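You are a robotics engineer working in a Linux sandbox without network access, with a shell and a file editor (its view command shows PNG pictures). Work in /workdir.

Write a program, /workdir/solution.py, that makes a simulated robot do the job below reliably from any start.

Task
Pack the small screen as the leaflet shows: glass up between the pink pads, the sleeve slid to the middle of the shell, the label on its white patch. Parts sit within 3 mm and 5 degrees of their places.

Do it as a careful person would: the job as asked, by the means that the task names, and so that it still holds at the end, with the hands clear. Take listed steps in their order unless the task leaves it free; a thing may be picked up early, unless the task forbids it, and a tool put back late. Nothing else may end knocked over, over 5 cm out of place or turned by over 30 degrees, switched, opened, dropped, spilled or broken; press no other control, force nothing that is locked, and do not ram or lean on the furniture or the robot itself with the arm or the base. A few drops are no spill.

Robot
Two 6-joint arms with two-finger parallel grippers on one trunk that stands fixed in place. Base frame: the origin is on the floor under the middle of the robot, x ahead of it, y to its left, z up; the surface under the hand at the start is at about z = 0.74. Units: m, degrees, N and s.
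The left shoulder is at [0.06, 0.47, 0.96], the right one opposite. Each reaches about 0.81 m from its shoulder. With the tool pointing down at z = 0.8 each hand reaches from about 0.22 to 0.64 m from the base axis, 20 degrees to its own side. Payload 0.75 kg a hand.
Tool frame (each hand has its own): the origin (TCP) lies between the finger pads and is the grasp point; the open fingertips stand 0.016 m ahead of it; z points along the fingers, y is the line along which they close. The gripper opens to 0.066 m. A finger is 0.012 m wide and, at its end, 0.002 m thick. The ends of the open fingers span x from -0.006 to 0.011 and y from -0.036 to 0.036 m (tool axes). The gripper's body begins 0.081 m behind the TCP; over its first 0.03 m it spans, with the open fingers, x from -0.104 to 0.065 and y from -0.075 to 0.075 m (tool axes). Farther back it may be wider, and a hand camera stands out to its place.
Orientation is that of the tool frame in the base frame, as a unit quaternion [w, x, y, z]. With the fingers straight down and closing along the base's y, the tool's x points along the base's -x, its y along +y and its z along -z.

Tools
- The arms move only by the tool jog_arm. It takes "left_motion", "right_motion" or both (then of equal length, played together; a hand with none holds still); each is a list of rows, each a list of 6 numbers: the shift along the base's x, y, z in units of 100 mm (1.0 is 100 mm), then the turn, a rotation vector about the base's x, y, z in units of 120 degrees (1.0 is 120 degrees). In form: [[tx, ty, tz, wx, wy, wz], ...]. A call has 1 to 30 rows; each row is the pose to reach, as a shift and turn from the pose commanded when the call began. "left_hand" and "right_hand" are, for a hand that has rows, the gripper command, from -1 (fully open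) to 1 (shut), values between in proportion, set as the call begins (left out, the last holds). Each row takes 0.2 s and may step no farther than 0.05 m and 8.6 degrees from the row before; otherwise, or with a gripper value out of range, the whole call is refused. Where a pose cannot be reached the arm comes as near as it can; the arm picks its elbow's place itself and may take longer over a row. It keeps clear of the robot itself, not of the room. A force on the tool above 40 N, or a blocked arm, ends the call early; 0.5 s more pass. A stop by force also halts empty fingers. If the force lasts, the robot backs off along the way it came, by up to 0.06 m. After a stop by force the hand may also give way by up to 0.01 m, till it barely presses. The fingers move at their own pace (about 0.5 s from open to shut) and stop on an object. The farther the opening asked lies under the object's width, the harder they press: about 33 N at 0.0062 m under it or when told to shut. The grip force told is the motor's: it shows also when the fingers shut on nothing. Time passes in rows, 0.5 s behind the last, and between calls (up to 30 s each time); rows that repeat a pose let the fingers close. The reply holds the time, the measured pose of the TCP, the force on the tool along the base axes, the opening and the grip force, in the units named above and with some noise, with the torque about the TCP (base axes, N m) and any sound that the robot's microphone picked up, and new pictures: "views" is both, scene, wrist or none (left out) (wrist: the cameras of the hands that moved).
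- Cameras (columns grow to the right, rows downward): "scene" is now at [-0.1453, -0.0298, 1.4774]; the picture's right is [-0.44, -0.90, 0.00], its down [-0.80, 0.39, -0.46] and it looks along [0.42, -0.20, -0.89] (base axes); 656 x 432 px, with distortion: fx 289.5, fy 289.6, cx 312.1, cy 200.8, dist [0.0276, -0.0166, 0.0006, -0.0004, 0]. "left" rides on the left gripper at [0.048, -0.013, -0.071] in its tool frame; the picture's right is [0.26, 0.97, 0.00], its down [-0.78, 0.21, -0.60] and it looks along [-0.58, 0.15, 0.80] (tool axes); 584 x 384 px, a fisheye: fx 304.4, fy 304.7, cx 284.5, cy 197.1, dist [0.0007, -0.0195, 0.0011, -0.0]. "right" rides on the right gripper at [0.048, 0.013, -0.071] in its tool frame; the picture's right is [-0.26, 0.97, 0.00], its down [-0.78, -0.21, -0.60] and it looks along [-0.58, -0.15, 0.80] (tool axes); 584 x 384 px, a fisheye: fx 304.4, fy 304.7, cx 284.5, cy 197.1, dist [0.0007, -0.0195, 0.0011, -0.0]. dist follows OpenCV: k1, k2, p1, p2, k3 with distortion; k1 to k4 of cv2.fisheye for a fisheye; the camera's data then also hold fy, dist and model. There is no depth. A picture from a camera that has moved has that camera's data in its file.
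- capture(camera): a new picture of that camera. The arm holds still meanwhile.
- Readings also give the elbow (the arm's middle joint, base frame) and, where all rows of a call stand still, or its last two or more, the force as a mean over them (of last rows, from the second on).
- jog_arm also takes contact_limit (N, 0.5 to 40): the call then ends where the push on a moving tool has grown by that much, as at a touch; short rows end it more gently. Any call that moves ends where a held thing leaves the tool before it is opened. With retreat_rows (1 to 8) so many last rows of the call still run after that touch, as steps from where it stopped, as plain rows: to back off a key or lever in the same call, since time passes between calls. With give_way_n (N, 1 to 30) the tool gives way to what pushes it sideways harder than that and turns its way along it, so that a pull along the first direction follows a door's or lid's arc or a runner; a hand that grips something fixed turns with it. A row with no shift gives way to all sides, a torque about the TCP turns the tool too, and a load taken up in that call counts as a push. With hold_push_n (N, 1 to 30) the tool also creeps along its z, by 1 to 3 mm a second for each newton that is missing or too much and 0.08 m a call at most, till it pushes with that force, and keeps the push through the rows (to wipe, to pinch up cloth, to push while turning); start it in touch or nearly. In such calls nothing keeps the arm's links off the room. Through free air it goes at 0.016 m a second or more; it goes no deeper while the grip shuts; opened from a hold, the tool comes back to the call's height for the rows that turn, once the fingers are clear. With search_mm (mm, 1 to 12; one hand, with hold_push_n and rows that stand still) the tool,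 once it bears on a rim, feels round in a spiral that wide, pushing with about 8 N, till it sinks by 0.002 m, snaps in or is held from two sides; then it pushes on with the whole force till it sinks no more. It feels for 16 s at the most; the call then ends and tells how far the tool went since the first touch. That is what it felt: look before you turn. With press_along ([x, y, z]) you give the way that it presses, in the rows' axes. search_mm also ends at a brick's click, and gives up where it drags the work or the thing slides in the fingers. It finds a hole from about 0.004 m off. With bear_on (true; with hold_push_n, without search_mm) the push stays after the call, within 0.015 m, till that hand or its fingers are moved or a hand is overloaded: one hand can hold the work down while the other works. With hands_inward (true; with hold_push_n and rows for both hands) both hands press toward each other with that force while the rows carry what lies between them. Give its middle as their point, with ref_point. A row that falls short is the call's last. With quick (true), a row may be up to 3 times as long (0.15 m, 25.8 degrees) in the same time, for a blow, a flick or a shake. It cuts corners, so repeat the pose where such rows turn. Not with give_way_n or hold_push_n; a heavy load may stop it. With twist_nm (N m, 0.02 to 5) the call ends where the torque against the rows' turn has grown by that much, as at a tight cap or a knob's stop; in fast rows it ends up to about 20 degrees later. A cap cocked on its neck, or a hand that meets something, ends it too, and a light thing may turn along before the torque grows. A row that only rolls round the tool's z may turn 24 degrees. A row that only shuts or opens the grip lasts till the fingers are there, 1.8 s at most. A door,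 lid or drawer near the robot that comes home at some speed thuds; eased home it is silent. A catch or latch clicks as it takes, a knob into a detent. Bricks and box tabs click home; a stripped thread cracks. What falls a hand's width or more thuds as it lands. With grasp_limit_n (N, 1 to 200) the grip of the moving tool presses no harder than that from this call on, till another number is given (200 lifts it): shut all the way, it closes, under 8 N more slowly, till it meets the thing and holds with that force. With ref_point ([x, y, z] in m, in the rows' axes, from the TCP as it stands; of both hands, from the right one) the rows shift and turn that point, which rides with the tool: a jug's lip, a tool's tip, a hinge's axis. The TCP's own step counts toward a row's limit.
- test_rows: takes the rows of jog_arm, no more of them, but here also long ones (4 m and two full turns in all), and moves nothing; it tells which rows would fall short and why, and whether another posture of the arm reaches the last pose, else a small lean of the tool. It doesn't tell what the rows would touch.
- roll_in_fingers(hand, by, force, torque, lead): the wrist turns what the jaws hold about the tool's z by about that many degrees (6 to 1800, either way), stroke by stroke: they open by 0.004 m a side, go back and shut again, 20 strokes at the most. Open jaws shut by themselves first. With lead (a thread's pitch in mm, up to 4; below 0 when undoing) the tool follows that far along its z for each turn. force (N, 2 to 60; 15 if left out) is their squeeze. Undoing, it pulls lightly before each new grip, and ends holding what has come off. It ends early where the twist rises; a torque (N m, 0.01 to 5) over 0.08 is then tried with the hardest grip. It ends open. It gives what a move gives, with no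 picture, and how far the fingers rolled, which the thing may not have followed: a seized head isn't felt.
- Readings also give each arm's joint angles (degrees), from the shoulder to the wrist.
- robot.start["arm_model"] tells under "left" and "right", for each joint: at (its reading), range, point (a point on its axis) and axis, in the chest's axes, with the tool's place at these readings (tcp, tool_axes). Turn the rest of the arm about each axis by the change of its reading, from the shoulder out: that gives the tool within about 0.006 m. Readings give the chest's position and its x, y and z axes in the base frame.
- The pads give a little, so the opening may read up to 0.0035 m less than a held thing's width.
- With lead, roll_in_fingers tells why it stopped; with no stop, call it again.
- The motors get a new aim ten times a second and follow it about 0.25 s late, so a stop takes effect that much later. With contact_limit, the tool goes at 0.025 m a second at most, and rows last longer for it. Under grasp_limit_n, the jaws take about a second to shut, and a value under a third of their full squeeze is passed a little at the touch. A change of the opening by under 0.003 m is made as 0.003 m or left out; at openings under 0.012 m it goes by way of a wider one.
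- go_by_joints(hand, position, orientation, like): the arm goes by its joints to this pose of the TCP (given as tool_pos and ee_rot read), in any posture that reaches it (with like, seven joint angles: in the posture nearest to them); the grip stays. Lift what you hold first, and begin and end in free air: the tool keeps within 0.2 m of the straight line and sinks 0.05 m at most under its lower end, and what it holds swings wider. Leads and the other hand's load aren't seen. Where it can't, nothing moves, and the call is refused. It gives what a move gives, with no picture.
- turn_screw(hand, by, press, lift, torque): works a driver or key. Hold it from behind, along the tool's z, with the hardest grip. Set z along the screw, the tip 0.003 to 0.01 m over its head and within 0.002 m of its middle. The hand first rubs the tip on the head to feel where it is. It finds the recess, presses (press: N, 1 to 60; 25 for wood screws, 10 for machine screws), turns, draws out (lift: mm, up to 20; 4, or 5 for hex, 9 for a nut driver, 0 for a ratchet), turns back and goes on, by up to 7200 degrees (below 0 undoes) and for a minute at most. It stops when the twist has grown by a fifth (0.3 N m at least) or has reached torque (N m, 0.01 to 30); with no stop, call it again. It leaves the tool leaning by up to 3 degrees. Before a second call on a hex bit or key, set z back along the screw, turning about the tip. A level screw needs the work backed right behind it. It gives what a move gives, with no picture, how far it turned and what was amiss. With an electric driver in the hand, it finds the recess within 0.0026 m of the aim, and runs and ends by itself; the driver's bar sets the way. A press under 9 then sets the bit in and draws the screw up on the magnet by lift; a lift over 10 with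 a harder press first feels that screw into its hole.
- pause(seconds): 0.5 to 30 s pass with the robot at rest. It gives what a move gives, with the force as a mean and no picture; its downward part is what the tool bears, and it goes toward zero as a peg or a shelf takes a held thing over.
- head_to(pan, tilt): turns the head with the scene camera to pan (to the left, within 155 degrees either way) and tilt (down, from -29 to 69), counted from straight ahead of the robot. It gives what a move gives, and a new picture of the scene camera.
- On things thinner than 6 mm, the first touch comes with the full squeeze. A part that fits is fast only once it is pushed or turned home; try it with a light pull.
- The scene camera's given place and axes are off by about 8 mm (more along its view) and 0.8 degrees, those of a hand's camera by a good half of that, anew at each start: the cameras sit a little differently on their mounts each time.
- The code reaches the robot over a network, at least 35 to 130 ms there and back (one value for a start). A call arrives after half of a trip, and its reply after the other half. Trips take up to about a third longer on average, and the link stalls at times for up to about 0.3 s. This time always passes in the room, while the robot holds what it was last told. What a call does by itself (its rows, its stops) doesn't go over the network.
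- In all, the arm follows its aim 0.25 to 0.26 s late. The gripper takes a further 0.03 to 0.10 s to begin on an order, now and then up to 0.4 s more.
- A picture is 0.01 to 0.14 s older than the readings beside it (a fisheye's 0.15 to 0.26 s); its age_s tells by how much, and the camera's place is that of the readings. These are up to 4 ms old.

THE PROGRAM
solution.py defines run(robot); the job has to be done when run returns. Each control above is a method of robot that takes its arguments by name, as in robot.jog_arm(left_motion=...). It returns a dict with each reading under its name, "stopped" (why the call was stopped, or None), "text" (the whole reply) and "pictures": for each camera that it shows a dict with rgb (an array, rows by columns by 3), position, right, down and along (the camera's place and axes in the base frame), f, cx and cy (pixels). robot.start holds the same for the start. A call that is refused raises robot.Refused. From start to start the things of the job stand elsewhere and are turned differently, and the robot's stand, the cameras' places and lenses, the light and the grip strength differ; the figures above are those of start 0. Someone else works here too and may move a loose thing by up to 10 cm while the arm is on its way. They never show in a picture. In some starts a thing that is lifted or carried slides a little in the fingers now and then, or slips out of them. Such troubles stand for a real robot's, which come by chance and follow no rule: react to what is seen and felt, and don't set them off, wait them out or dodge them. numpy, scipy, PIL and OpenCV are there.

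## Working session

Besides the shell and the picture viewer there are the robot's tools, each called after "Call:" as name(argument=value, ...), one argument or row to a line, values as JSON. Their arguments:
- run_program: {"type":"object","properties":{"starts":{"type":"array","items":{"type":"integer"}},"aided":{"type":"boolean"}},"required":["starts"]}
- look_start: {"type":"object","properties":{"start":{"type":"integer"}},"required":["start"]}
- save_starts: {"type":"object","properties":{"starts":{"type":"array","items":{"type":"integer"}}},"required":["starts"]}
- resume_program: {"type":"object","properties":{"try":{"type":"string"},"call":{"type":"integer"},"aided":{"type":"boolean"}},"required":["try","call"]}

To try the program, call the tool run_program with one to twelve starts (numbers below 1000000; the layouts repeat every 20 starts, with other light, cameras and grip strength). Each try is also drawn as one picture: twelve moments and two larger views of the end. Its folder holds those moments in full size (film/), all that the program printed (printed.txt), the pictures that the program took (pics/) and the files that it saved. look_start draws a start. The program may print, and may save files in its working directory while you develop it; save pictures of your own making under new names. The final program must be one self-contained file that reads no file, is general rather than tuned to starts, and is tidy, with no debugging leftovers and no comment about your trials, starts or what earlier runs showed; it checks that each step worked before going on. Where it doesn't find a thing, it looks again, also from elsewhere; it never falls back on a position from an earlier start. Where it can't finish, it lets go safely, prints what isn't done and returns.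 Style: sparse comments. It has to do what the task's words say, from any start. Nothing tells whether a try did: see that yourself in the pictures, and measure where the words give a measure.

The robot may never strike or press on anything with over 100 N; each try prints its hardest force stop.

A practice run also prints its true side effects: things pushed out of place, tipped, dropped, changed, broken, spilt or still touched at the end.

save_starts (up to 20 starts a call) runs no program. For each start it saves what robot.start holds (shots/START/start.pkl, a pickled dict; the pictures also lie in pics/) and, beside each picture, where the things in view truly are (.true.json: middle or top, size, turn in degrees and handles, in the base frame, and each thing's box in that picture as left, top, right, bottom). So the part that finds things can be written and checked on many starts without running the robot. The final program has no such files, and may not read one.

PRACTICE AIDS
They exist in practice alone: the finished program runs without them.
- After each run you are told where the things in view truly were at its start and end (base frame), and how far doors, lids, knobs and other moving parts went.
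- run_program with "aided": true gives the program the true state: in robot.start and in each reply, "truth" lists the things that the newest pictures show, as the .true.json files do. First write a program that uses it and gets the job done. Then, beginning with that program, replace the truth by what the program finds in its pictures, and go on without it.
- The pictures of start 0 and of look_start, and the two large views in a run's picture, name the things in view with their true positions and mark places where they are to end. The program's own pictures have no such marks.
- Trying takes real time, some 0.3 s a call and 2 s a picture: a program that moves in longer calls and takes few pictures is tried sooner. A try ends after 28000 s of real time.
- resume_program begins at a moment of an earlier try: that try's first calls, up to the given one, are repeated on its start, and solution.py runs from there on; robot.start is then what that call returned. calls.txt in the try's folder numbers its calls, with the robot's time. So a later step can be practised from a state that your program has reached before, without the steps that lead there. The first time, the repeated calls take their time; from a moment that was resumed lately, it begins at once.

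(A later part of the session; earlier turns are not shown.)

```bash
cd /workdir; cat src/p3_arm.py
```

```text
# ---------------------------------------------------------------- arms

LINKS = [shift(), shift(0.0595, 0, 0.3), shift(z=0.2), shift(z=0.1), shift(z=0.1047), shift(z=0.095)]
LOWEST, HIGHEST = np.array([[-150, -100, 30, -130, 12, -170], [150, 67, 170, 130, 122, 170]])
SIGNS = {"left": np.array([-1, 1, 1, -1, 1, -1]), "right": np.ones(6)}
DOWN = turn("y", 180)
# An arm's errors: joint offsets, height, the tool's seat, and a rest that changes with posture.
ERRORS = np.r_[2, 0.8, 0.8, 2.5, 2, 2, 1.5 * MM, [MM] * 3, [0.3 * DEG] * 3, [0.6 * MM] * 3, [0.15 * DEG] * 3]
POSTURAL = slice(13, 19)


def chain(base, q):
    frames = [base]
    for axis, angle, link in zip("zyyzyz", q, LINKS):
        frames.append(frames[-1] @ turn(axis, angle) @ link)
    return frames


def solve(base, T):
    """The joint angles for a tool pose, elbow up; None beyond reach."""
    upper, kink, fore = np.hypot(0.0595, 0.3), np.arctan2(0.0595, 0.3), 0.3
    x, y, z = carry(inv(base) @ T, [0, 0, -0.1997])
    cosine = (x * x + y * y + z * z - upper ** 2 - fore ** 2) / (2 * upper * fore)
    if abs(cosine) > 1:
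        return None
    bend = np.arccos(cosine)
    lean = np.arctan2(np.hypot(x, y), z) - np.arctan2(fore * np.sin(bend), upper + fore * cosine)
    q = np.array([np.arctan2(y, x), lean - kink, bend + kink]) / DEG
    R = (turn("z", q[0]) @ turn("y", q[1] + q[2])).T[:3, :3] @ T[:3, :3]
    return np.r_[q, np.array([np.arctan2(R[1, 2], R[0, 2]), np.arccos(R[2, 2]), np.arctan2(R[2, 1], -R[2, 0])]) / DEG]


def sag_and_friction(q):
    """By how many degrees a joint's command has to lead it: always, and in the sense of its motion."""
    radius = chain(np.eye(4), [0, *q[1:4]])[-1][0, 3]
    return np.array([0, 0.28 - 3.1 * radius, -0.56, 0, 0, 0]), np.array([0.28, 0.19 + radius, 0.4, 0.11, 0.06, 0.22])


def gap_between(A, B):
    """Distance and angle (degrees) between two poses."""
    twist = to_twist(inv(A) @ B)
    return norm(twist[:3]), norm(twist[3:]) / DEG


class Arm:
    """One arm. Its poses are those of the point between the fingertips, where it truly is."""

    def __init__(self, robot, side):
        self.robot, self.side = robot, side
        self.base = shift(*np.add(robot.start["chest position"], robot.start["arm_model"][side]["point"][1]))
        self.errors = np.zeros(len(ERRORS))
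        self.read(robot.start)
        self.given_mount = inv(self.reading) @ View(robot.start["pictures"][side]).pose
        self.mount, self.pictures = self.given_mount, 0
        self.held, self.grip, self.last_look = None, np.eye(4), self.pose
        # Rows count from the commanded pose, which only an absolute move makes known.
        self.command = self.reading
        self.read(robot.go_by_joints(hand=side, position=list(robot.start[side + "_tool_pos"]),
                                     orientation=list(robot.start[side + "_ee_rot"])))

    def read(self, reply):
        side = self.side
        q = np.delete(reply[side + "_joint angles"], 2) * SIGNS[side]
        self.reading = chain(self.base, q)[-1]
        self.reading[:3, 3] = reply[side + "_tool_pos"]
        self.q = solve(self.base, self.reading)
        self.width, self.squeeze = reply[side + "_width"], reply[side + "_grip_force"]

    def seat(self, errors):
        return from_twist(errors[7:13]) @ from_twist(errors[POSTURAL]) @ TIP

    def pose_at(self, q, errors=None):
        errors = self.errors if errors is None else errors
        return chain(shift(z=errors[6]) @ self.base, q + errors[:6])[-1] @ self.seat(errors)

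    @property
    def pose(self):
        return self.pose_at(self.q)

    @property
    def camera(self):
        return inv(TIP) @ self.mount

    def angles_for(self, T):
        q = solve(shift(z=self.errors[6]) @ self.base, T @ inv(self.seat(self.errors)))
        return None if q is None else q - self.errors[:6]

    def ease(self, T):
        """The degrees that the joints have to spare at a pose."""
        q = self.angles_for(T)
        return -np.inf if q is None else np.minimum(q - LOWEST, HIGHEST - q).min()

    def picture(self):
        view = View(self.robot.capture(camera=self.side)["pictures"][self.side])
        if self.pictures < 4:
            self.pictures += 1
            self.given_mount = blend(self.given_mount, inv(self.reading) @ view.pose, 1 / (self.pictures + 1))
        self.q = solve(self.base, view.pose @ inv(self.given_mount))
        view.pose = self.pose @ self.camera
        return view

    def play(self, commands, **options):
        """Sends joint commands as rows of tool poses."""
        poses = [chain(self.base, q)[-1] for q in commands]
        rows = [[*(T - self.command)[:3, 3] * 10, *to_twist(T @ inv(self.command))[3:] / DEG / 120] for T in poses]
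        reply = self.robot.jog_arm(**{self.side + "_motion": np.array(rows).tolist()}, **options)
        self.read(reply)
        stopped = reply["stopped"] or ("out of reach" if "out of reach" in reply["text"] else None)
        self.command = self.reading if stopped else poses[-1]
        if stopped:
            raise Trouble(f"the {self.side} arm was stopped: {stopped}")

    def follow(self, path, **options):
        """Runs through joint angles. A joint that need not move keeps its command."""
        commands, before = [solve(self.base, self.command)], self.q
        for q in path:
            sag, friction = sag_and_friction(q)
            moved = np.abs(q - before) > 0.06
            command = np.where(moved, q + sag + 0.9 * friction * np.sign(q - before), commands[-1])
            distance, angle = gap_between(chain(self.base, commands[-1])[-1], chain(self.base, command)[-1])
            commands += list(np.linspace(commands[-1], command, 2 + int(max(distance / 0.045, angle / 7.5)))[1:])
            before = np.where(moved, q, before)
        for i in range(1, len(commands), 20):
            self.play(commands[i:i + 20], **options)

    def line(self, start, goal, pace):
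        """Joint angles along a straight line of the fingertips, or None."""
        a, b = self.angles_for(start), self.angles_for(goal)
        if a is None or b is None:
            return None
        swing = max(np.abs(b - a).max(), gap_between(start, goal)[1])
        count = int(np.ceil(1.5 * max(gap_between(start, goal)[0] / pace, swing / min(6.5, pace * 400), 0.1)))
        path = []
        for s in np.linspace(0, 1, count + 1)[1:]:
            s = s * s * (3 - 2 * s)
            T = self.pose_at(a + s * (b - a))
            T[:3, 3] = (start + s * (goal - start))[:3, 3]
            path.append(self.angles_for(T))
        return None if any(q is None for q in path) else path

    def go(self, goal, pace=0.02, within=None):
        path = self.line(self.pose, goal, pace)
        if path is None:
            raise Trouble(f"the {self.side} arm cannot reach")
        self.follow(path + path[-1:])
        if within:
            self.settle(goal, within)

    def levers(self):
        """How the fingertips move for each degree of the three big joints."""
        return slopes(lambda d: self.pose_at(self.q + np.r_[d, 0, 0, 0])[:3, 3], 3)[1]

    def settle(self, goal, across, along=None, way=(0, 0, 1)):
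        """Creeps to a pose in free air, within the given errors across and along a direction."""
        for _ in range(30):
            off, angle = (goal - self.pose)[:3, 3], gap_between(self.pose, goal)[1]
            ahead = off @ way
            aside = off - ahead * np.array(way)
            if norm(aside) < across and abs(ahead) < (along or across) and angle < 0.7:
                return True
            # The wrist moves in jerks, so it rests once its angle is right.
            if angle < 0.6:
                off = aside if abs(ahead) < 0.5 * (along or across) else off
                miss = np.r_[np.linalg.solve(self.levers(), off), 0, 0, 0]
            else:
                miss = self.angles_for(goal) - self.q
            miss[np.abs(miss) < [0.03, 0.03, 0.04, 0.25, 0.25, 0.25]] = 0
            command, (sag, friction) = solve(self.base, self.command), sag_and_friction(self.q)
            slack = np.maximum(0.75 * friction - np.sign(miss) * (command - self.q - sag), 0)
            self.play([command + 0.75 * miss + np.sign(miss) * slack] * 2)
        return False

    def sink(self, depth):
        """Lowers the hand by the shoulder alone, which keeps it on a smooth arc."""
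        step = np.array([0, -depth / self.levers()[2, 1], 0, 0, 0, 0])
        count = int(abs(depth) / (1.5 * MM)) + 1
        self.follow([self.q + step * min(1, (i + 1) / count) for i in range(count + 1)])

    def enter(self, gate, within, depth):
        """Passes down through a pose that leaves little room to the sides."""
        self.go(shift(z=2.5 * MM) @ gate, 0.006)
        way = unit(self.levers()[:, 1])
        self.settle(shift(*way * 2 * MM / way[2]) @ gate, within, 0.8 * MM, way)
        self.sink(self.pose[2, 3] - gate[2, 3] + depth)

    def open_to(self, width, force=None):
        options = {self.side + "_hand": 1 - 2 * width / OPEN, **({"grasp_limit_n": force} if force else {})}
        self.play([solve(self.base, self.command)] * (8 if force else 3), **options)
```

```bash
cd /workdir; cat src/p4_world.py
```

```text
# ---------------------------------------------------------------- what is known of the room

TABLE_AREA = (0.17, 0.72, -0.62, 0.6)
KINDS = {"rest": REST, "pad": PAD, "screen": SCREEN, "shell": SHELL, "sleeve": SLEEVE, "block": BLOCK, "label": LABEL}


class Thing:
    def __init__(self, name, kind, slot):
        self.name, self.look, self.slot = name, kind, slot
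        self.kind = self.body = KINDS[kind]
        self.thin = kind in ("pad", "screen")
        self.pose = None

    def spread(self, place, yaw):
        return spread_of(place, place, *((8, 6) if self.thin else (0.1, 0.05)), yaw)


class World:
    """A Kalman filter over both arms' errors and the things' poses, and moves that keep clear of them."""

    def __init__(self, robot):
        self.robot = robot
        self.left, self.right = self.arms = [Arm(robot, side) for side in ("left", "right")]
        size = len(ERRORS)
        for i, arm in enumerate(self.arms):
            arm.slot = np.arange(size) + i * size
        names = ("rest", "block", "first pad", "second pad", "screen", "shell", "sleeve", "label")
        self.things = {name: Thing(name, name.split()[-1], np.arange(6) + 2 * size + 6 * i)
                       for i, name in enumerate(names)}
        self.cov = np.diag(np.r_[ERRORS, ERRORS, np.ones(6 * len(names))] ** 2)
        self.fixed = [(TRUNK, np.eye(4))]

    def put(self, thing, pose, spread):
        thing.pose = pose
        self.cov[thing.slot] = self.cov[:, thing.slot] = 0
        self.cov[np.ix_(thing.slot, thing.slot)] = spread

    def let_go(self, arm, by=2):
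        """What a hand held stays where the hand believed it to be."""
        thing, arm.held = arm.held, None
        pose = arm.pose @ arm.grip
        _, H = slopes(lambda x: to_twist(inv(pose) @ arm.pose_at(arm.q, arm.errors + x) @ arm.grip), len(ERRORS))
        if not thing.thin:
            pose, H[2:5] = flat(*pose[:2, 3], yaw_of(pose)), 0
        cross = H @ self.cov[arm.slot]
        self.cov[thing.slot], self.cov[:, thing.slot] = cross, cross.T
        self.cov[np.ix_(thing.slot, thing.slot)] = cross[:, arm.slot] @ H.T + thing.spread(by, by)
        thing.pose, thing.body = pose, PAD if thing.kind is PAD else thing.body

    def loosen(self, thing, by):
        """Allows for a thing having slid by so many millimetres and degrees."""
        self.cov[np.ix_(thing.slot, thing.slot)] += spread_of(by, by, 0, 0, by)

    def lying(self, *but):
        return [t for t in self.things.values()
                if t.pose is not None and t not in but and all(t is not arm.held for arm in self.arms)]

    def other(self, arm):
        return self.left if arm is self.right else self.right

    def scenery(self, *but):
        return self.fixed + [(t.body, t.pose) for t in self.lying(*but)]

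    def bodies(self, arm, *but):
        """Everything with a known shape, apart from an arm and what it holds."""
        found = self.scenery(*but)
        for other in self.arms:
            if other is not arm:
                found.append((hand_body(round(other.width / MM)), other.pose))
                if other.held and other.held not in but:
                    found.append((other.held.body, other.pose @ other.grip))
        return found

    # ------------------------------------------------------------ seeing

    def picture(self, arm):
        distance, angle = gap_between(arm.last_look, arm.pose)
        kept, slot = np.exp(-distance / 0.15 - angle / 60), arm.slot[POSTURAL]
        arm.errors[POSTURAL] *= kept
        self.cov[slot] *= kept
        self.cov[:, slot] *= kept
        self.cov[slot, slot] += (1 - kept ** 2) * ERRORS[POSTURAL] ** 2
        arm.last_look = arm.pose
        return arm.picture()

    def aim(self, view, arm, thing):
        """Prepares a view for looking at one thing: its camera's pose and what stands in the way."""
        view.pose = arm.pose @ arm.camera
        bodies = self.bodies(arm, thing) + [(finger_shade(round(arm.width / MM)), arm.pose @ inv(TIP))]
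        if arm.held and arm.held is not thing:
            bodies.append((arm.held.body, arm.pose @ arm.grip))
        view.blockers = [(body, inv(view.pose) @ T) for body, T in bodies]

    def relative(self, arm, thing, x):
        camera = arm.pose_at(arm.q, arm.errors + x[:-6]) @ arm.camera
        return inv(camera) @ thing.pose @ from_twist(x[-6:])

    def expect(self, arm, thing):
        """A thing's pose in the camera, and how uncertain that is."""
        slots = np.r_[arm.slot, thing.slot]
        guess = self.relative(arm, thing, np.zeros(len(slots)))
        _, H = slopes(lambda x: to_twist(inv(guess) @ self.relative(arm, thing, x)), len(slots))
        return guess, H @ self.cov[np.ix_(slots, slots)] @ H.T

    def absorb(self, arm, thing, fit, limit=np.inf):
        """Takes a fit into the filter, unless it disagrees with it beyond the limit."""
        slots, measured = np.r_[arm.slot, thing.slot], fit.T @ from_twist(fit.rest)
        ray = inv(measured)[:3, 3]
        noise = 4 * inv(fit.information + inv(spread_of(300, 300, 300, 100, 100))) + spread_of(0.1, 0.1, 0.1, 0.15, 0.1)
        noise[:3, :3] += 0.003 ** 2 * np.outer(ray, ray)
        x = np.zeros(len(self.cov))
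        for _ in range(3):
            miss, H = slopes(lambda d: to_twist(inv(measured) @ self.relative(arm, thing, x[slots] + d)), len(slots))
            S = H @ self.cov[np.ix_(slots, slots)] @ H.T + noise
            gain, news = self.cov[:, slots] @ H.T @ inv(S), H @ x[slots] - miss
            x = gain @ news
        self.surprise = news @ inv(S) @ news
        if self.surprise > limit:
            return False
        self.cov -= gain @ S @ gain.T
        self.cov = (self.cov + self.cov.T) / 2
        for each in self.arms:
            each.errors = each.errors + x[each.slot]
        for each in self.things.values():
            if each.pose is not None:
                each.pose = each.pose @ from_twist(x[each.slot])
        return True

    def track(self, view, arm, thing, least):
        """Measures a thing where it is expected."""
        guess, spread = self.expect(arm, thing)
        if np.sqrt(spread[0, 0] + spread[1, 1]) > 10 * MM:
            return False
        spread = 4 * spread + spread_of(1, 1, 0.5, 0.5, 1)
        if spread[0, 0] + spread[1, 1] > (3 * MM) ** 2:
            guess = slide_search(view, thing.body, guess, 10 * MM, 6)
        fit = Fit(view, thing.body, guess, spread)
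        return fit.good and fit.quality > least and self.absorb(arm, thing, fit, 40)

    def track_load(self, view, arm, holder, spread):
        """Measures how a thing sits in a hand, in a picture of either hand."""
        self.aim(view, arm, holder.held)
        guess = inv(view.pose) @ holder.pose @ holder.grip
        for start, widen in ((guess, 1), (slide_search(view, holder.held.body, guess, 10 * MM, 9), 4)):
            fit = Fit(view, holder.held.body, start, widen * spread, (12, 8, 5, 3, 2, 2))
            if fit.good and fit.quality > 0.75:
                holder.grip = inv(holder.pose) @ view.pose @ fit.T
                return True
        return False

    def places(self, view, thing, area, least):
        """Where in an area the picture looks like the thing, and no twin of it is known to be."""
        yaws = range(-90, 91, 6) if thing.look == "block" else range(0, 180, 6)
        twins = [t.pose[:2, 3] for t in self.lying(thing) if t.look == thing.look]
        return [flat(x, y, yaw, TABLE_Z + thing.thin * 0.01)
                for score, x, y, yaw in candidates(view, thing.look, area, 3, yaws)
                if score > least and all(norm(twin - (x, y)) > 0.045 for twin in twins)]

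    def search(self, view, arm, thing):
        """Looks for a thing anywhere in the picture."""
        x, y = carry(view.pose, [0, 0, 0.15])[:2]
        for pose in self.places(view, thing, (x - 0.22, x + 0.22, y - 0.22, y + 0.22), 0.45):
            if thing.pose is not None and thing.look != "block" and pose[:2, 0] @ thing.pose[:2, 0] < 0:
                pose = pose @ HALF_TURN
            guess = slide_search(view, thing.body, inv(view.pose) @ pose, 10 * MM, 6)
            fit = Fit(view, thing.body, guess, spread_of(8, 8, 8, 5, 6), (9, 7, 5, 3, 2, 2))
            if fit.good:
                if thing.pose is not None and self.absorb(arm, thing, fit, 25):
                    return True
                self.put(thing, pose, thing.spread(50, 20))
                return self.absorb(arm, thing, fit)
        return False

    def look(self, arm, *wanted):
        """Takes a picture and measures what it shows. Tells whether the wanted things were among it."""
        view, missing = self.picture(arm), []
        if arm.held in wanted and not self.track_load(view, arm, arm, spread_of(3, 0.6, 1, 3, 1.5)):
            missing.append(arm.held)
        for thing in self.lying(*wanted) + [t for t in wanted if t is not arm.held]:
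            self.aim(view, arm, thing)
            if thing.pose is not None:
                middle = carry(inv(view.pose), thing.pose[:3, 3])
                near = norm(middle) < 0.3 and view.within(view.pixels(middle), -60)
                if (near or thing in wanted) and self.track(view, arm, thing, 0.65 if thing in wanted else 0.85):
                    continue
            if thing in wanted and not self.search(view, arm, thing):
                missing.append(thing)
        self.view = view
        return not missing

    def calibrate(self, arm):
        """Finds the camera's seat from the fingers in its pictures."""
        for yaw in (0, 40, -40):
            arm.go(self.parking(arm) @ turn("z", yaw), 0.04)
            shots = []
            for width in (0.045, 0.02, OPEN):
                arm.open_to(width)
                shots.insert(0, (arm.picture(), arm.width))
            mount, quality = fit_mount(shots, arm.given_mount)
            if quality > 0.7:
                arm.mount = mount
                return
        raise Trouble(f"the {arm.side} camera does not show its fingers")

    # ------------------------------------------------------------ moving

    @staticmethod
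    def parking(arm):
        return shift(0.27, 0, 0.01) @ arm.base @ DOWN

    def room(self, arm, T, width=None, but=(), bodies=None):
        """The clearance that a hand, with its load, has to spare at a pose."""
        hand = hand_body(round((arm.width if width is None else width) / MM))
        local = np.vstack([hand.points, hand.corners])
        need = np.minimum(0.1 * norm(local * [1, 0, 1], axis=1) - 0.5 * MM, 0.01)
        if arm.held and arm.held not in but:
            load = carry(arm.grip, arm.held.body.points[::3])
            local, need = np.vstack([local, load]), np.r_[need, np.full(len(load), 4 * MM)]
        points = carry(T, local)
        spare = (points[:, 2] - TABLE_Z - need).min() + MM
        for body, there in self.bodies(arm, *but) if bodies is None else bodies:
            if body.distance(there, T[:3, 3]) < 0.28:
                spare = min(spare, (body.distance(there, points) - need).min(), hand.distance(T, carry(there, body.corners)).min())
        return spare

    def fits(self, arm, T, width=None, but=()):
        return arm.ease(T) > 2 and self.room(arm, T, width, but) > 0

    def travel(self, arm, goal, pace=0.04):
        """Goes up as far as needed, across, and down."""
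        start = arm.pose
        for height in TABLE_Z + np.array([0.0, 0.02, 0.032, 0.05, 0.075, 0.11, 0.16, 0.22]):
            ends = [shift(z=max(height - T[2, 3], 0)) @ T for T in (start, goal)]
            path = arm.line(*ends, 0.025)
            if path and all(self.room(arm, T) > 3 * MM and arm.ease(T) > -4 for T in [ends[0], *map(arm.pose_at, path)]):
                for T in ends + [goal]:
                    if max(np.multiply(gap_between(arm.pose, T), (1 / MM, 4))) > 3:
                        arm.go(T, pace)
                return
        raise Trouble(f"the {arm.side} arm has no free way")

    def park(self, arm):
        self.travel(arm, self.parking(arm))

    def viewpoint(self, arm, point, height, yaw):
        """A pose in reach, near the given yaw, from which a point is seen between the fingers."""
        outward = np.arctan2(*(point - arm.base[:3, 3])[1::-1]) / DEG
        for lean, swing in itertools.product((0, 15, 30, 45), (0, 30, -30, 60, -60, 90, -90)):
            T = (shift(*point) @ turn("z", outward) @ turn("y", -lean) @ turn("z", yaw + swing - outward)
                 @ shift(-0.35 * height, 0, height) @ DOWN)
            if arm.ease(T) > 4 and self.room(arm, T) > 0.015:
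                return T
        return None

    def view_from(self, arm, point, height, yaw, *wanted):
        self.park(self.other(arm))
        T = self.viewpoint(arm, point, height, yaw)
        if T is None:
            return False
        self.travel(arm, T)
        return self.look(arm, *wanted)

    def nearest_arm(self, T):
        return min(self.arms, key=lambda arm: norm((T - arm.base)[:2, 3]))

    def survey(self, *wanted):
        """Rough places of things, from the head's camera."""
        for arm in self.arms:
            if not arm.held:
                self.park(arm)
        view = View(self.robot.head_to(pan=0, tilt=52)["pictures"]["scene"])
        view.blockers = [(body, inv(view.pose) @ T) for body, T in self.bodies(None, *self.things.values())]
        if len(self.fixed) == 1:
            score, x, y, yaw = candidates(view, "leaflet", (0.4, 0.76, -0.4, 0.4), 1, range(-72, 73, 4), 5 * MM)[0]
            if score > 0.6:
                self.fixed.append((LEAFLET, flat(x, y, yaw)))
                view.blockers.append((LEAFLET, inv(view.pose) @ flat(x, y, yaw)))
        for thing in wanted:
            thing.pose = None
        for thing in wanted:
            for pose in self.places(view, thing, TABLE_AREA, 0.64)[:1]:
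                self.put(thing, pose, thing.spread(20, 6))

    def find(self, thing, by=None):
        """Measures a thing from above: where it was, around there, then wherever it may be."""
        for attempt in range(2):
            if thing.pose is not None:
                arm, point = by or self.nearest_arm(thing.pose), thing.pose[:3, 3].copy()
                for height, yaw in ((0.11, 0), (0.18, 50), (0.18, -50)):
                    if self.view_from(arm, point, height, yaw, thing):
                        return
            self.survey(thing)
        for x, y in itertools.product((0.26, 0.45), np.arange(-0.5, 0.55, 0.2)):
            if self.view_from(self.nearest_arm(shift(x, y)), np.array([x, y, TABLE_Z]), 0.2, 0, thing):
                return
        raise Trouble(f"the {thing.name} is nowhere to be seen")
```

```bash
cd /workdir; cat src/p5_task.py; cat dev/x3.py; cat dev/hook.py; cat build.sh
```

```text
# ---------------------------------------------------------------- the job

LANE = shift(SHELL_HALF + SLEEVE_HALF + 0.012)
# For gripping a thing by its long sides: its width, the squeeze, the fingertips' height, places along it.
GRIPS = {PAD: (0.045, 2, -0.3 * MM, (3,)), SCREEN: (0.049, 8, -0.3 * MM, (3,)),
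         SHELL: (0.056, 10, 4 * MM, (26, -26)), SLEEVE: (0.059, 6, 4 * MM, (10, -20))}


def side_grasp(along, height, lean, flip=0):
    """A pose of the fingertips on a thing; along counts toward the camera, as does a positive lean."""
    return turn("z", flip) @ shift(-along * MM, 0, height + 4 * MM * abs(np.sin(lean * DEG))) @ turn("y", -lean) @ DOWN


def side_grasps(thing):
    _, _, height, places = GRIPS[thing.kind]
    height = max(height, TABLE_Z + 0.7 * MM - thing.pose[2, 3])
    return [side_grasp(along, height, lean, flip)
            for along in places for lean in (0, 10, -10, 20, -20, 30, -30) for flip in (0, 180)]


class Job(World):
    def __init__(self, robot):
        super().__init__(robot)
        self.rest, self.block, *self.parts, self.shell, self.sleeve, self.label = self.things.values()
        self.level = FLOOR

    def plan_move(self, thing, goal, but=(), margin=6):
        """An arm, a grasp and a goal (the one given or its half turn) that suit both ends of a move."""
        for grasp, arm in itertools.product(side_grasps(thing), self.arms):
            if self.suits(arm, thing.pose @ grasp, OPEN, (thing, *but), margin):
                for there in (goal, goal @ HALF_TURN):
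                    if self.suits(arm, there @ grasp, OPEN, (thing, self.shell, *but), margin):
                        return arm, grasp, there
        return None

    def suits(self, arm, T, width, but, margin=6):
        """Whether a hand has reach and room at a pose, and reach above it."""
        return (min(arm.ease(T), arm.ease(shift(z=0.03) @ T)) > margin
                and self.room(arm, T, width, bodies=self.scenery(*but)) > 0)

    def take(self, arm, thing, grasp):
        width, force = GRIPS[thing.kind][:2]
        self.park(self.other(arm))
        arm.open_to(OPEN)
        for height in (0.05, 0.025):
            self.travel(arm, shift(z=height) @ thing.pose @ grasp)
            before = thing.pose
            if not self.look(arm, thing) or (gap_between(before, thing.pose) > np.array([0.015, 12])).any():
                raise Trouble(f"the {thing.name} is not where it was")
        arm.go(thing.pose @ grasp, 0.006)
        arm.settle(thing.pose @ grasp, 1.2 * MM, 0.5 * MM)
        arm.open_to(0, force)
        if not abs(arm.width - width) < 5 * MM:
            raise Trouble(f"the {thing.name} is not between the fingers")
        seat = inv(thing.pose) @ arm.pose
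        seat[1, 3] = 0
        arm.held, arm.grip = thing, inv(seat)
        if thing.kind is PAD:
            thing.body = pad_body(arm.width)

    def move(self, thing, goal):
        """Carries a thing to a place on the table."""
        plan = self.plan_move(thing, goal, margin=2)
        if plan is None:
            raise Trouble(f"no hand can move the {thing.name}")
        arm, grasp, goal = plan
        self.take(arm, thing, grasp)
        self.travel(arm, shift(z=0.012) @ goal @ inv(arm.grip), 0.025)
        self.look(arm, thing)
        arm.go(shift(z=-0.5 * MM) @ goal @ inv(arm.grip), 0.005)
        self.release(arm, OPEN)

    def release(self, arm, width):
        thing = arm.held
        self.let_go(arm)
        arm.open_to(width)
        arm.go(shift(z=0.03) @ arm.pose, 0.008)
        return self.look(arm, thing)

    def load(self, part):
        """Lays a pad or the screen into the shell."""
        shell = self.shell
        self.find(part)
        plan = self.plan_move(part, shell.pose @ shift(z=self.level), margin=2)
        if plan is None:
            raise Trouble(f"no hand can bring the {part.name} to the shell")
        arm, grasp, there = plan
        facing = inv(shell.pose @ shift(z=self.level)) @ there
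        self.take(arm, part, grasp)

        def over(height, back=0.0):
            return shell.pose @ facing @ shift(-back * np.sign(grasp[0, 0]), 0, SHELL_H + height) @ inv(arm.grip)

        self.travel(arm, over(0.012, 0.03), 0.025)
        assert self.look(arm, part, shell)
        arm.go(over(0.004, 0.012), 0.008)
        self.look(arm, part, shell)
        note('gate', sv(inv(shell.pose @ facing) @ arm.pose @ arm.grip))
        arm.enter(over(0), 0.35 * MM, SHELL_H - self.level - 0.8 * MM)
        note('down', sv(inv(shell.pose @ facing) @ arm.pose @ arm.grip))
        self.look(arm, part)
        self.loosen(shell, 1)
        self.release(arm, 0.06)
        note('seat', sv(inv(shell.pose @ facing @ shift(z=self.level)) @ part.pose))
        self.level += SCREEN_H if part.kind is SCREEN else PAD_H
        part.pose, shell.body, shell.look = None, shell_body(self.level), "loaded"


def run(robot):
    w=Job(robot); T=w.things
    for x in w.arms: w.calibrate(x)
    w.survey(*list(T.values())[:-1])
    for a in w.arms: w.find(w.shell,a)
    for t in (w.sleeve,w.rest): w.find(t)
    w.move(w.shell,flat(0.28,-0.01,-90))
    w.find(w.shell,w.left)
    for p in (w.parts[0],w.parts[2],w.parts[1]): w.load(p)
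    w.find(w.shell)


import pickle, time, traceback, os
LOG = []; FITS = []; REPLAY = globals().get('REPLAY')
class Rec:
    def __init__(s, r):
        s.r = r; s.start = r.start; s.Refused = r.Refused; s.n = 0; LOG.append(('start', {}, r.start))
    def __getattr__(s, n):
        def f(**k):
            o = getattr(s.r, n)(**k); s.n += 1; LOG.append((n, k, o)); return o
        return f
def note(*a):
    with open('notes.txt', 'a') as f: print('[%d]' % REC.n, *a, file=f)
def sv(T): return '(%.1f %.1f %.1f | %.1f %.1f %.1f)' % (*T[:3, 3] * 1000, *Rotation.from_matrix(T[:3, :3]).as_euler('xyz', degrees=True))
_fit = Fit.__init__
def _fit2(s, view, body, guess, *a, **k):
    _fit(s, view, body, guess, *a, **k)
    if hasattr(s, 'pixels'): FITS.append((REC.n, s.pixels, s.hits, s.good))
    World.lastfit = s
Fit.__init__ = _fit2
_absorb = World.absorb
def _absorb2(s, arm, thing, fit, *a, **k):
    before = thing.pose; cam = arm.pose @ arm.camera; m = cam @ fit.T @ from_twist(fit.rest)
    ok = _absorb(s, arm, thing, fit, *a, **k)
    LOG.append(('fit', dict(side=arm.side, name=thing.name, T=fit.T, n=REC.n, ok=ok, q=arm.q, cam=arm.camera, width=arm.width, pose=thing.pose), None))
    note('   ', arm.side[0], thing.name.ljust(10), 'q %.2f n %3d d %3.0f chi %5.1f' % (fit.quality, fit.count, norm(fit.T[:3, 3]) * 1000, s.surprise), 'inn', sv(inv(before) @ m), sv(thing.pose) if ok else 'REJECTED')
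    return ok
World.absorb = _absorb2
_tl = World.track_load
def _tl2(s, view, arm, holder, *a):
    g = holder.grip; ok = _tl(s, view, arm, holder, *a); f = World.lastfit
    note('    load', holder.held.name, 'q %.2f n %d' % (f.quality, f.count), 'inn', sv(inv(g) @ holder.grip), 'grip', sv(inv(holder.grip)) if ok else 'FAILED')
    return ok
World.track_load = _tl2
_settle = Arm.settle
def _settle2(s, goal, *a, **k):
    n = REC.n; ok = _settle(s, goal, *a, **k)
    note('    settle', s.side[0], ok, REC.n - n, 'off', sv(inv(goal) @ s.pose))
    return ok
Arm.settle = _settle2
_open = Arm.open_to
def _open2(s, width, *a, **k):
    p = s.pose; _open(s, width, *a, **k)
    note('    open', s.side[0], '%.1f -> %.1f f %.1f' % (width * 1000, s.width * 1000, s.squeeze), 'moved', (s.pose - p)[:3, 3] * 1000)
Arm.open_to = _open2
_look = World.look
def _look2(s, arm, *wanted):
    ok = _look(s, arm, *wanted)
    cam = arm.pose @ arm.camera
    LOG.append(('dev', dict(kind='look', n=REC.n, side=arm.side, width=arm.width, cam=cam, tip=arm.pose, wanted=[t.name for t in wanted], poses={t.name: t.pose for t in s.lying()}), None))
    note('look', arm.side, [t.name for t in wanted], 'ok' if ok else 'MISSING q %.2f n %d' % (World.lastfit.quality, World.lastfit.count), sv(arm.pose), 'dq', arm.errors[:6], 'z %.1f' % (arm.errors[6] * 1000))
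    return ok
World.look = _look2
_run = run
def run(robot):
    global REC
    np.set_printoptions(precision=2, suppress=True, linewidth=170)
    REC = Rec(robot)
    try: _run(REC)
    except Exception: note(traceback.format_exc()); print(traceback.format_exc()[-700:])
    finally: pickle.dump(LOG, open('log.pkl', 'wb')); pickle.dump(FITS, open('fits.pkl', 'wb'))
#!/bin/bash
# build.sh [extra dev files...]
cd /workdir; cat src/p*.py "$@" > solution.py; python -m py_compile solution.py && wc -l solution.py
```

```bash
cd /workdir; ls runs; ls runs/019_start12; cat runs/019_start12/notes.txt | cut -c1-200 | tail -60; cat dev/jl.py dev/show.py dev/lib.py dev/replay.py dev/fake.py dev/x2.py
```

```text
002_start1
003_start0
004_start0
004_start13
004_start2
005_start0
006_start0
007_start0
007_start13
007_start2
008_start0
009_start1
010_start0
010_start1
010_start2
010_start3
010_start4
010_start5
010_start6
010_start7
010_start8
010_start9
011_start10
011_start11
011_start12
011_start13
011_start14
011_start15
011_start16
011_start17
011_start18
011_start19
012_start7
013_start0
013_start12
013_start14
013_start18
013_start3
013_start9
014_start12
015_start12
016_start12
017_start12
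018_start12
019_start12
calls.txt
film
film.png
fits.pkl
log.pkl
notes.txt
pics
printed.txt
solution.py
[6]     open l 20.0 -> 20.0 f 0.0 moved [0.93 0.17 0.03]
[8]     open l 66.0 -> 65.9 f 0.1 moved [-0.92 -0.34 -0.27]
[11]     open r 45.0 -> 45.0 f 0.1 moved [-0.2 -0.1 -0.1]
[13]     open r 20.0 -> 20.0 f 0.0 moved [-0.   -0.22  0.01]
[15]     open r 66.0 -> 66.0 f 0.1 moved [ 0.07 -0.15 -0.09]
[21]     l shell      q 0.96 n 139 d 205 chi   1.2 inn (4.8 13.8 2.1 | 1.8 -1.0 4.8) (385.5 -34.4 740.0 | 0.0 -0.0 166.2)
[21] look left ['shell'] ok (352.1 -25.0 849.4 | 178.8 1.4 179.5) dq [-0.04  0.18  0.12  1.8   0.28  0.44] z -0.0
[26]     r shell      q 0.97 n 143 d 214 chi   1.8 inn (2.3 2.5 3.2 | 0.3 -2.0 0.7) (387.8 -32.9 740.0 | 0.0 -0.0 167.2)
[26] look right ['shell'] ok (349.3 -31.4 848.2 | -179.7 1.9 -179.9) dq [ 0.69  0.38  0.07 -1.63 -1.27  0.86] z -0.2
[29]     r shell      q 0.91 n  64 d 261 chi   8.5 inn (2.6 4.5 -3.4 | 0.8 -0.4 0.1) (386.5 -33.5 740.0 | -0.0 -0.0 166.2)
[29]     r sleeve     q 0.95 n 187 d 219 chi   1.2 inn (0.5 -3.7 -0.3 | 0.3 -0.5 -1.3) (432.8 -216.4 740.0 | 0.0 -0.0 10.6)
[29] look right ['sleeve'] ok (393.2 -212.5 851.5 | 179.2 -0.4 179.0) dq [ 0.35  0.33 -0.14 -0.59 -0.68  1.13] z 0.1
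[32]     l rest       q 0.92 n 125 d 207 chi   1.8 inn (-1.5 -5.5 0.1 | -0.6 -0.5 2.8) (328.7 223.3 740.0 | -0.0 -0.0 3.1)
[32] look left ['rest'] ok (293.7 228.7 850.4 | 179.8 -0.2 -179.6) dq [-0.1   0.14  0.15  1.84  0.78  0.15] z -0.0
[34]     open r 66.0 -> 66.0 f 0.0 moved [ 1.03 -0.29  1.49]
[37]     r shell      q 0.94 n 140 d 164 chi  11.6 inn (3.7 0.0 0.3 | 0.0 1.6 -0.1) (382.0 -33.6 740.0 | -0.0 -0.0 166.5)
[37] look right ['shell'] ok (410.1 -40.8 795.9 | -180.0 1.1 -14.1) dq [ 0.19  0.45 -0.26  0.02 -0.37  0.41] z 0.1
[39]     r shell      q 0.93 n 135 d 140 chi   0.9 inn (-0.1 -0.3 -0.4 | -0.1 0.0 -0.0) (381.8 -33.7 740.0 | -0.0 -0.0 166.4)
[39] look right ['shell'] ok (404.2 -40.1 771.6 | 179.8 0.0 -13.5) dq [ 0.2   0.38 -0.1   0.01 -0.47  0.49] z 0.3
[49]     settle r True 9 off (-0.1 -0.2 0.4 | 0.1 0.1 -0.3)
[50]     open r 0.0 -> 55.9 f 8.7 moved [-0.77 -0.87 -1.02]
[57]     load shell q 0.85 n 120 inn (-1.6 0.0 -0.3 | -0.7 -0.0 -0.5) grip (-23.8 -0.2 2.8 | 179.2 0.1 -179.4)
[57] look right ['shell'] ok (279.3 15.2 757.4 | 179.7 -0.4 90.0) dq [ 0.2   0.38 -0.1   0.01 -0.47  0.49] z 0.3
[59]     open r 66.0 -> 65.9 f 0.1 moved [-0.08 -0.94 -0.71]
[61]     r shell      q 0.90 n 135 d 144 chi   2.7 inn (1.4 -1.7 0.7 | -0.4 0.3 0.2) (280.4 -10.8 740.0 | -0.0 0.0 -89.8)
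[61] look right ['shell'] ok (280.1 15.5 775.0 | 178.6 -0.4 90.7) dq [ 0.24  0.44 -0.15 -0.07 -0.45  0.55] z 0.4
[65]     l shell      q 0.84 n 134 d 209 chi   0.3 inn (-0.6 -0.2 -0.2 | -0.3 -0.1 -0.0) (280.7 -10.6 740.0 | -0.0 0.0 -89.9)
[65] look left ['shell'] ok (243.2 -10.4 850.8 | -179.9 0.2 179.9) dq [-0.33  0.19  0.04  1.89  0.82 -0.06] z -0.1
[67]     l first pad  q 1.00 n 183 d 200 chi   0.8 inn (-10.6 -3.7 3.9 | -0.3 -0.4 -3.1) (334.9 127.8 753.8 | -0.3 -0.4 2.9)
[67] look left ['first pad'] ok (306.5 131.5 858.7 | -179.9 -0.2 -179.9) dq [-0.32  0.18  0.04  1.89  0.82 -0.08] z -0.1
[68]     open l 66.0 -> 65.9 f 0.0 moved [-0.08  0.17  0.27]
[70]     l first pad  q 1.00 n 160 d 141 chi   0.4 inn (-0.3 0.3 0.0 | 0.3 -0.1 -0.0) (334.6 128.0 753.9 | -0.1 -0.4 3.0)
[70] look left ['first pad'] ok (331.1 125.4 805.1 | -179.8 0.4 -177.3) dq [-0.33  0.18 -0.01  1.86  0.93 -0.16] z -0.3
[73]     l first pad  q 1.00 n 157 d 118 chi   1.7 inn (-0.5 0.3 -0.1 | 0.0 -0.0 -0.0) (334.2 128.1 753.9 | -0.0 -0.3 3.0)
[73] look left ['first pad'] ok (331.8 125.0 780.2 | -179.7 0.4 -177.2) dq [-0.29  0.16 -0.06  1.78  1.04 -0.14] z -0.5
[79]     settle l True 5 off (0.1 1.2 -0.4 | 0.0 -0.2 -0.3)
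[80]     open l 0.0 -> 44.6 f 1.5 moved [ 0.13 -2.44  1.78]
[82] Traceback (most recent call last):
  File "solution.py", line 1143, in run
    try: _run(REC)
         ~~~~^^^^^
  File "solution.py", line 1083, in run
    for p in (w.parts[0],w.parts[2],w.parts[1]): w.load(p)
                                                 ~~~~~~^^^
  File "solution.py", line 1060, in load
    self.travel(arm, over(0.012, 0.03), 0.025)
    ~~~~~~~~~~~^^^^^^^^^^^^^^^^^^^^^^^^^^^^^^^
  File "solution.py", line 906, in travel
    arm.go(T, pace)
    ~~~~~~^^^^^^^^^
  File "solution.py", line 623, in go
    self.follow(path + path[-1:])
    ~~~~~~~~~~~^^^^^^^^^^^^^^^^^^
  File "solution.py", line 602, in follow
    self.play(commands[i:i + 20], **options)
    ~~~~~~~~~^^^^^^^^^^^^^^^^^^^^^^^^^^^^^^^
  File "solution.py", line 589, in play
    raise Trouble(f"the {self.side} arm was stopped: {stopped}")
<run_path>.Trouble: the left arm was stopped: stopped in row 10 (left hand): the held thing left the tool; the commanded pose is now the measured one

# jl.py run side a b : joint commands and readings per call
from lib import *
d=glob.glob('/workdir/runs/'+sys.argv[1])[0]; side=sys.argv[2]; a,b=map(int,sys.argv[3:5])
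L=[l for l in pickle.load(open(d+'/log.pkl','rb')) if l[0] not in('dev','fit')]
st=L[0][2]; base=shift(*np.add(st["chest position"], st["arm_model"][side]["point"][1]))
def rd(r):
    q=np.delete(r[side+"_joint angles"],2)*SIGNS[side]; T=chain(base,q)[-1]; T[:3,3]=r[side+'_tool_pos']; return T
cmd=rd(st); pq=None
for n,(name,k,r) in enumerate(L[:b+1]):
    rows=k.get(side+'_motion')
    if rows:
        x=np.array(rows[-1]); T=cmd.copy(); T[:3,3]+=x[:3]/10; T[:3,:3]=cv2.Rodrigues(x[3:]*120*DEG)[0]@cmd[:3,:3]; cmd=T
    if side+'_tool_pos' not in r: continue
    if r.get('stopped') and rows: cmd=rd(r)
    q=solve(base,rd(r))
    if n>=a:
        c=solve(base,cmd); sag,fr=sag_and_friction(q)
        print(n,name[:4],len(rows or []),'t %.1f'%r['t'],'dq',(q-pq).round(2),'lead/fr',((c-q-sag)/fr).round(1),(np.array(r[side+'_tool_pos'])*1000).round(1),'w %.1f'%(r[side+'_width']*1000),np.round(r[side+'_ft_force'],1))
    pq=q
# show.py run n1 n2 ... [s=scale] [c=cols] [crop=x0,y0,x1,y1] [raw]
import sys,pickle,cv2,numpy as np,glob
from mont import mont
run=glob.glob('/workdir/runs/'+sys.argv[1])[0]; o=dict(a.split('=') for a in sys.argv[2:] if '=' in a)
L=[l for l in pickle.load(open(run+'/log.pkl','rb')) if l[0] not in('dev','fit')]; F=pickle.load(open(run+'/fits.pkl','rb'))
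s=float(o.get('s',0.8)); ims=[]; have=[i for i,l in enumerate(L) if i and l[2].get('pictures')]
ns=[]
for a in sys.argv[2:]:
    if a.isdigit(): ns.append(min(have,key=lambda i:abs(i-int(a))))
    elif '-' in a and '=' not in a: x,y=map(int,a.split('-')); ns+=[i for i in have if x<=i<=y]
for n in ns:
  for cam,p in L[n][2]['pictures'].items():
    im=cv2.resize(np.asarray(p['rgb'])[...,::-1],None,fx=s,fy=s,interpolation=cv2.INTER_CUBIC if s>1 else cv2.INTER_AREA)
    if 'g' in o: im=(255*(im/255.)**float(o['g'])).astype(np.uint8)
    if 'raw' not in sys.argv:
        for k,px,hit,good in F:
            if k==n:
                for u,h in zip(px,hit): cv2.circle(im,tuple(((u+.5)*s-.5).round().astype(int).tolist()),1,((0,255,0) if good else (255,200,0)) if h else (0,0,255),-1)
    if cam!='scene': im=im[::-1,::-1].copy()
    if 'crop' in o: c=[int(int(v)*s) for v in o['crop'].split(',')]; im=im[c[1]:c[3],c[0]:c[2]].copy()
    cv2.putText(im,f'{n} {cam}',(3,14),0,0.5,(0,255,255),1); ims.append(im)
mont(ims,'/workdir/v/'+o.get('o','a')+'.png',int(o.get('c',3))); print(ns)
import glob,pickle,json,sys,time
for _f in sorted(glob.glob('/workdir/src/p*.py')): exec(compile(open(_f).read(),_f,'exec'))
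from mont import mont
np.set_printoptions(precision=2,suppress=True,linewidth=170)
def truth(st):
    T={}
    for c in ['scene','left','right']:
        for t in json.load(open(f'/workdir/shots/{st}/pics/000_{c}.true.json'))['things']: T[(t['name'],tuple(t['centre']))]=t
    return list(T.values())
def draw(v,f,scale=2,half=110):
    im=cv2.resize(np.clip(v.image,0,255).astype(np.uint8)[...,::-1],None,fx=scale,fy=scale,interpolation=cv2.INTER_CUBIC)
    for u,ok in zip(f.pixels,f.hits):
        cv2.circle(im,tuple(((u+.5)*scale-.5).round().astype(int).tolist()),1,(0,255,0) if ok else (0,0,255),-1)
    c=(f.pixels.mean(0)*scale).astype(int); im=cv2.copyMakeBorder(im,600,600,600,600,0); h=int(half*scale)
    return im[c[1]+600-h:c[1]+600+h,c[0]+600-h:c[0]+600+h]
def scenes(st):
    L=pickle.load(open(f'/workdir/runs/{"010" if st<10 else "011"}_start{st}/log.pkl','rb'))
    return [l[2]['pictures']['scene'] for l in L if l[0]=='head_to']
# replay(run) -> (globals, locals of frames at the exception or at call n)
import pickle,glob,sys,os,numpy as np,tempfile
class End(BaseException): pass
class Play:
    Refused=type('Refused',(Exception,),{})
    def __init__(s,L,stop): s.L=L; s.start=L[0][2]; s.n=0; s.stop=stop
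    def __getattr__(s,name):
        def f(**k):
            s.n+=1
            if s.n>=min(len(s.L),s.stop): raise End('end of log at %d %s'%(s.n,name))
            if s.L[s.n][0]!=name: raise End('diverged at %d: %s vs %s'%(s.n,name,s.L[s.n][0]))
            return s.L[s.n][2]
        return f
def replay(pat,stop=10**9,src=None):
    d=glob.glob('/workdir/runs/'+pat)[0]
    L=[l for l in pickle.load(open(d+'/log.pkl','rb')) if l[0] not in('dev','fit')]
    src=src or (d+'/solution.py' if os.path.exists(d+'/solution.py') else '/workdir/solution.py')
    G={'__name__':'sol'}; exec(compile(open(src).read(),src,'exec'),G)
    cwd=os.getcwd(); os.makedirs('/tmp/rp',exist_ok=True); os.chdir('/tmp/rp'); open('notes.txt','w').close()
    np.set_printoptions(precision=2,suppress=True,linewidth=170)
    G['REC']=G['Rec'](Play(L,stop)); loc={}
    try: G['_run'](G['REC'])
    except (End,Exception) as e:
        print(repr(e)); tb=sys.exc_info()[2]
        while tb: loc[tb.tb_frame.f_code.co_name]=dict(tb.tb_frame.f_locals); tb=tb.tb_next
    return G,loc
from lib import *
class FakeRobot:
    def __init__(s,st): s.start=pickle.load(open(f'/workdir/shots/{st}/start.pkl','rb'))
    def go_by_joints(s,**k): return s.start
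def all_truth(st):
    import re
    T={}
    for t in truth(st): T.setdefault(t['name'],[]).append(t)
    return T
def fake_world(st):
    w=World(FakeRobot(st)); T=all_truth(st); th=w.things
    def P(t,z=TABLE_Z,dy=0): return flat(t['centre'][0],t['centre'][1],t['yaw']+dy,z)
    th['shell'].pose=P(T['moulded screen shell'][0]); th['sleeve'].pose=P(T['card sleeve'][0]); th['block'].pose=P(T['label block'][0],dy=90)
    s=T['small phone screen'][0]; th['screen'].pose=P(s,0.754); th['rest'].pose=P(s)
    th['first pad'].pose=th['screen'].pose@shift(y=-0.095); th['second pad'].pose=th['screen'].pose@shift(y=0.095)
    if 'sleeve leaflet' in T: w.fixed.append((LEAFLET,P(T['sleeve leaflet'][0],dy=90)@shift(-0.0965)))
    for a in w.arms: a.q=a.angles_for(w.parking(a))
    return w


def pinch(beta,gamma,flip):
    return shift(-38*MM,0,45.8*MM)@turn('z',gamma)@turn('y',90+beta)@turn('z',90*flip)
def snap(w,tag):
    a=w.right
    a.picture(); w.left.picture(); note('snap',tag,sv(a.pose),'w %.1f f %.1f'%(a.width*1000,a.squeeze))
def watch(w,point,yaw=-60,dist=0.13,lean=45):
    a=w.left
    for d in (0,0.03,0.06,0.09,0.12,0.15):
        for y in (yaw,yaw-15,yaw+15,yaw-30):
            T=shift(*point)@turn('z',y)@turn('y',-lean)@shift(-0.35*(dist+d),0,dist+d)@DOWN
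            if a.ease(T)>3 and w.room(a,T)>0.015: w.travel(a,T); return
    note('no watch')
def run(robot):
    w=World(robot); T=w.things; a=w.right
    for x in w.arms: w.calibrate(x)
    w.survey(*T.values())
    B=T['block']; S=T['sleeve']
    for t in (S,B):
        w.find(t)
        for h,dy in ((0.1,-50),(0.09,50),(0.05,0)):
            w.view_from(a,t.pose[:3,3]+[0,0,t.body.corners[:,2].max()],h,wrap(yaw_of(t.pose),180)+dy,t)
    beta=40; P=pinch(beta,0,1)
    a.open_to(0.034)
    w.travel(a,B.pose@P@shift(z=-0.04))
    watch(w,B.pose[:3,3]+[0,0,0.045],-45); w.look(a,B); snap(w,'before')
    a.go(B.pose@P@shift(z=-0.015),0.01); w.look(a,B)
    a.go(B.pose@P,0.006,0.5*MM); snap(w,'around')
    a.open_to(0.012); snap(w,'half')
    a.open_to(0,20); snap(w,'shut')
    w.left_B=B
    for s in (10,20,30,40,55):
        a.go(B.pose@shift(0.45*s*MM,0,0.89*s*MM)@P,0.004); snap(w,'peel %d'%s)
    Q=S.pose if abs(wrap(yaw_of(S.pose)))<90 else S.pose@turn('z',180)
    Q=Q@shift(LABEL_OUT,0,SLEEVE_H-BLOCK_H)
    w.park(w.left); w.travel(a,Q@shift(5*MM,0,45*MM)@P,0.02); watch(w,S.pose[:3,3]+[0,0,0.02]); snap(w,'over')
    a.go(Q@shift(8.4*MM,0,28*MM)@P,0.006,0.5*MM); snap(w,'near')
    for th in (40,30,20,10,4):
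        a.go(Q@shift(36*MM*(1-np.cos(th*DEG)),0,36*MM*np.sin(th*DEG))@P,0.004); snap(w,'lay %d'%th)
    a.open_to(0.006); snap(w,'open')
    for d in (5,12,20,35):
        a.go(Q@shift(-d*MM,0,(3+d*0.2)*MM)@P,0.004); snap(w,'back %d'%d)
    w.travel(w.left,w.parking(w.left)); w.view_from(a,S.pose[:3,3]+[0,0,0.017],0.05,0,S)
```

```bash
cd /workdir; sed -n 60,100p runs/019_start12/calls.txt | cut -c1-220; cat runs/019_start12/printed.txt | tail -30
```

```text
60 104.6 s jog_arm
61 104.9 s capture
62 109.7 s jog_arm
63 113.7 s jog_arm
64 118.4 s jog_arm
65 118.5 s capture
66 120.8 s jog_arm
67 120.9 s capture
68 122.6 s jog_arm
69 124.0 s jog_arm
70 124.1 s capture
71 125.5 s jog_arm
72 126.5 s jog_arm
73 126.6 s capture
74 128.9 s jog_arm
75 129.9 s jog_arm
76 130.9 s jog_arm
77 131.9 s jog_arm
78 132.9 s jog_arm
79 133.9 s jog_arm
80 137.3 s jog_arm
81 138.4 s jog_arm
82 142.2 s jog_arm
lution.py", line 1060, in load
    self.travel(arm, over(0.012, 0.03), 0.025)
    ~~~~~~~~~~~^^^^^^^^^^^^^^^^^^^^^^^^^^^^^^^
  File "solution.py", line 906, in travel
    arm.go(T, pace)
    ~~~~~~^^^^^^^^^
  File "solution.py", line 623, in go
    self.follow(path + path[-1:])
    ~~~~~~~~~~~^^^^^^^^^^^^^^^^^^
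  File "solution.py", line 602, in follow
    self.play(commands[i:i + 20], **options)
    ~~~~~~~~~^^^^^^^^^^^^^^^^^^^^^^^^^^^^^^^
  File "solution.py", line 589, in play
    raise Trouble(f"the {self.side} arm was stopped: {stopped}")
<run_path>.Trouble: the left arm was stopped: stopped in row 10 (left hand): the held thing left the tool; the commanded pose is now the measured one
```

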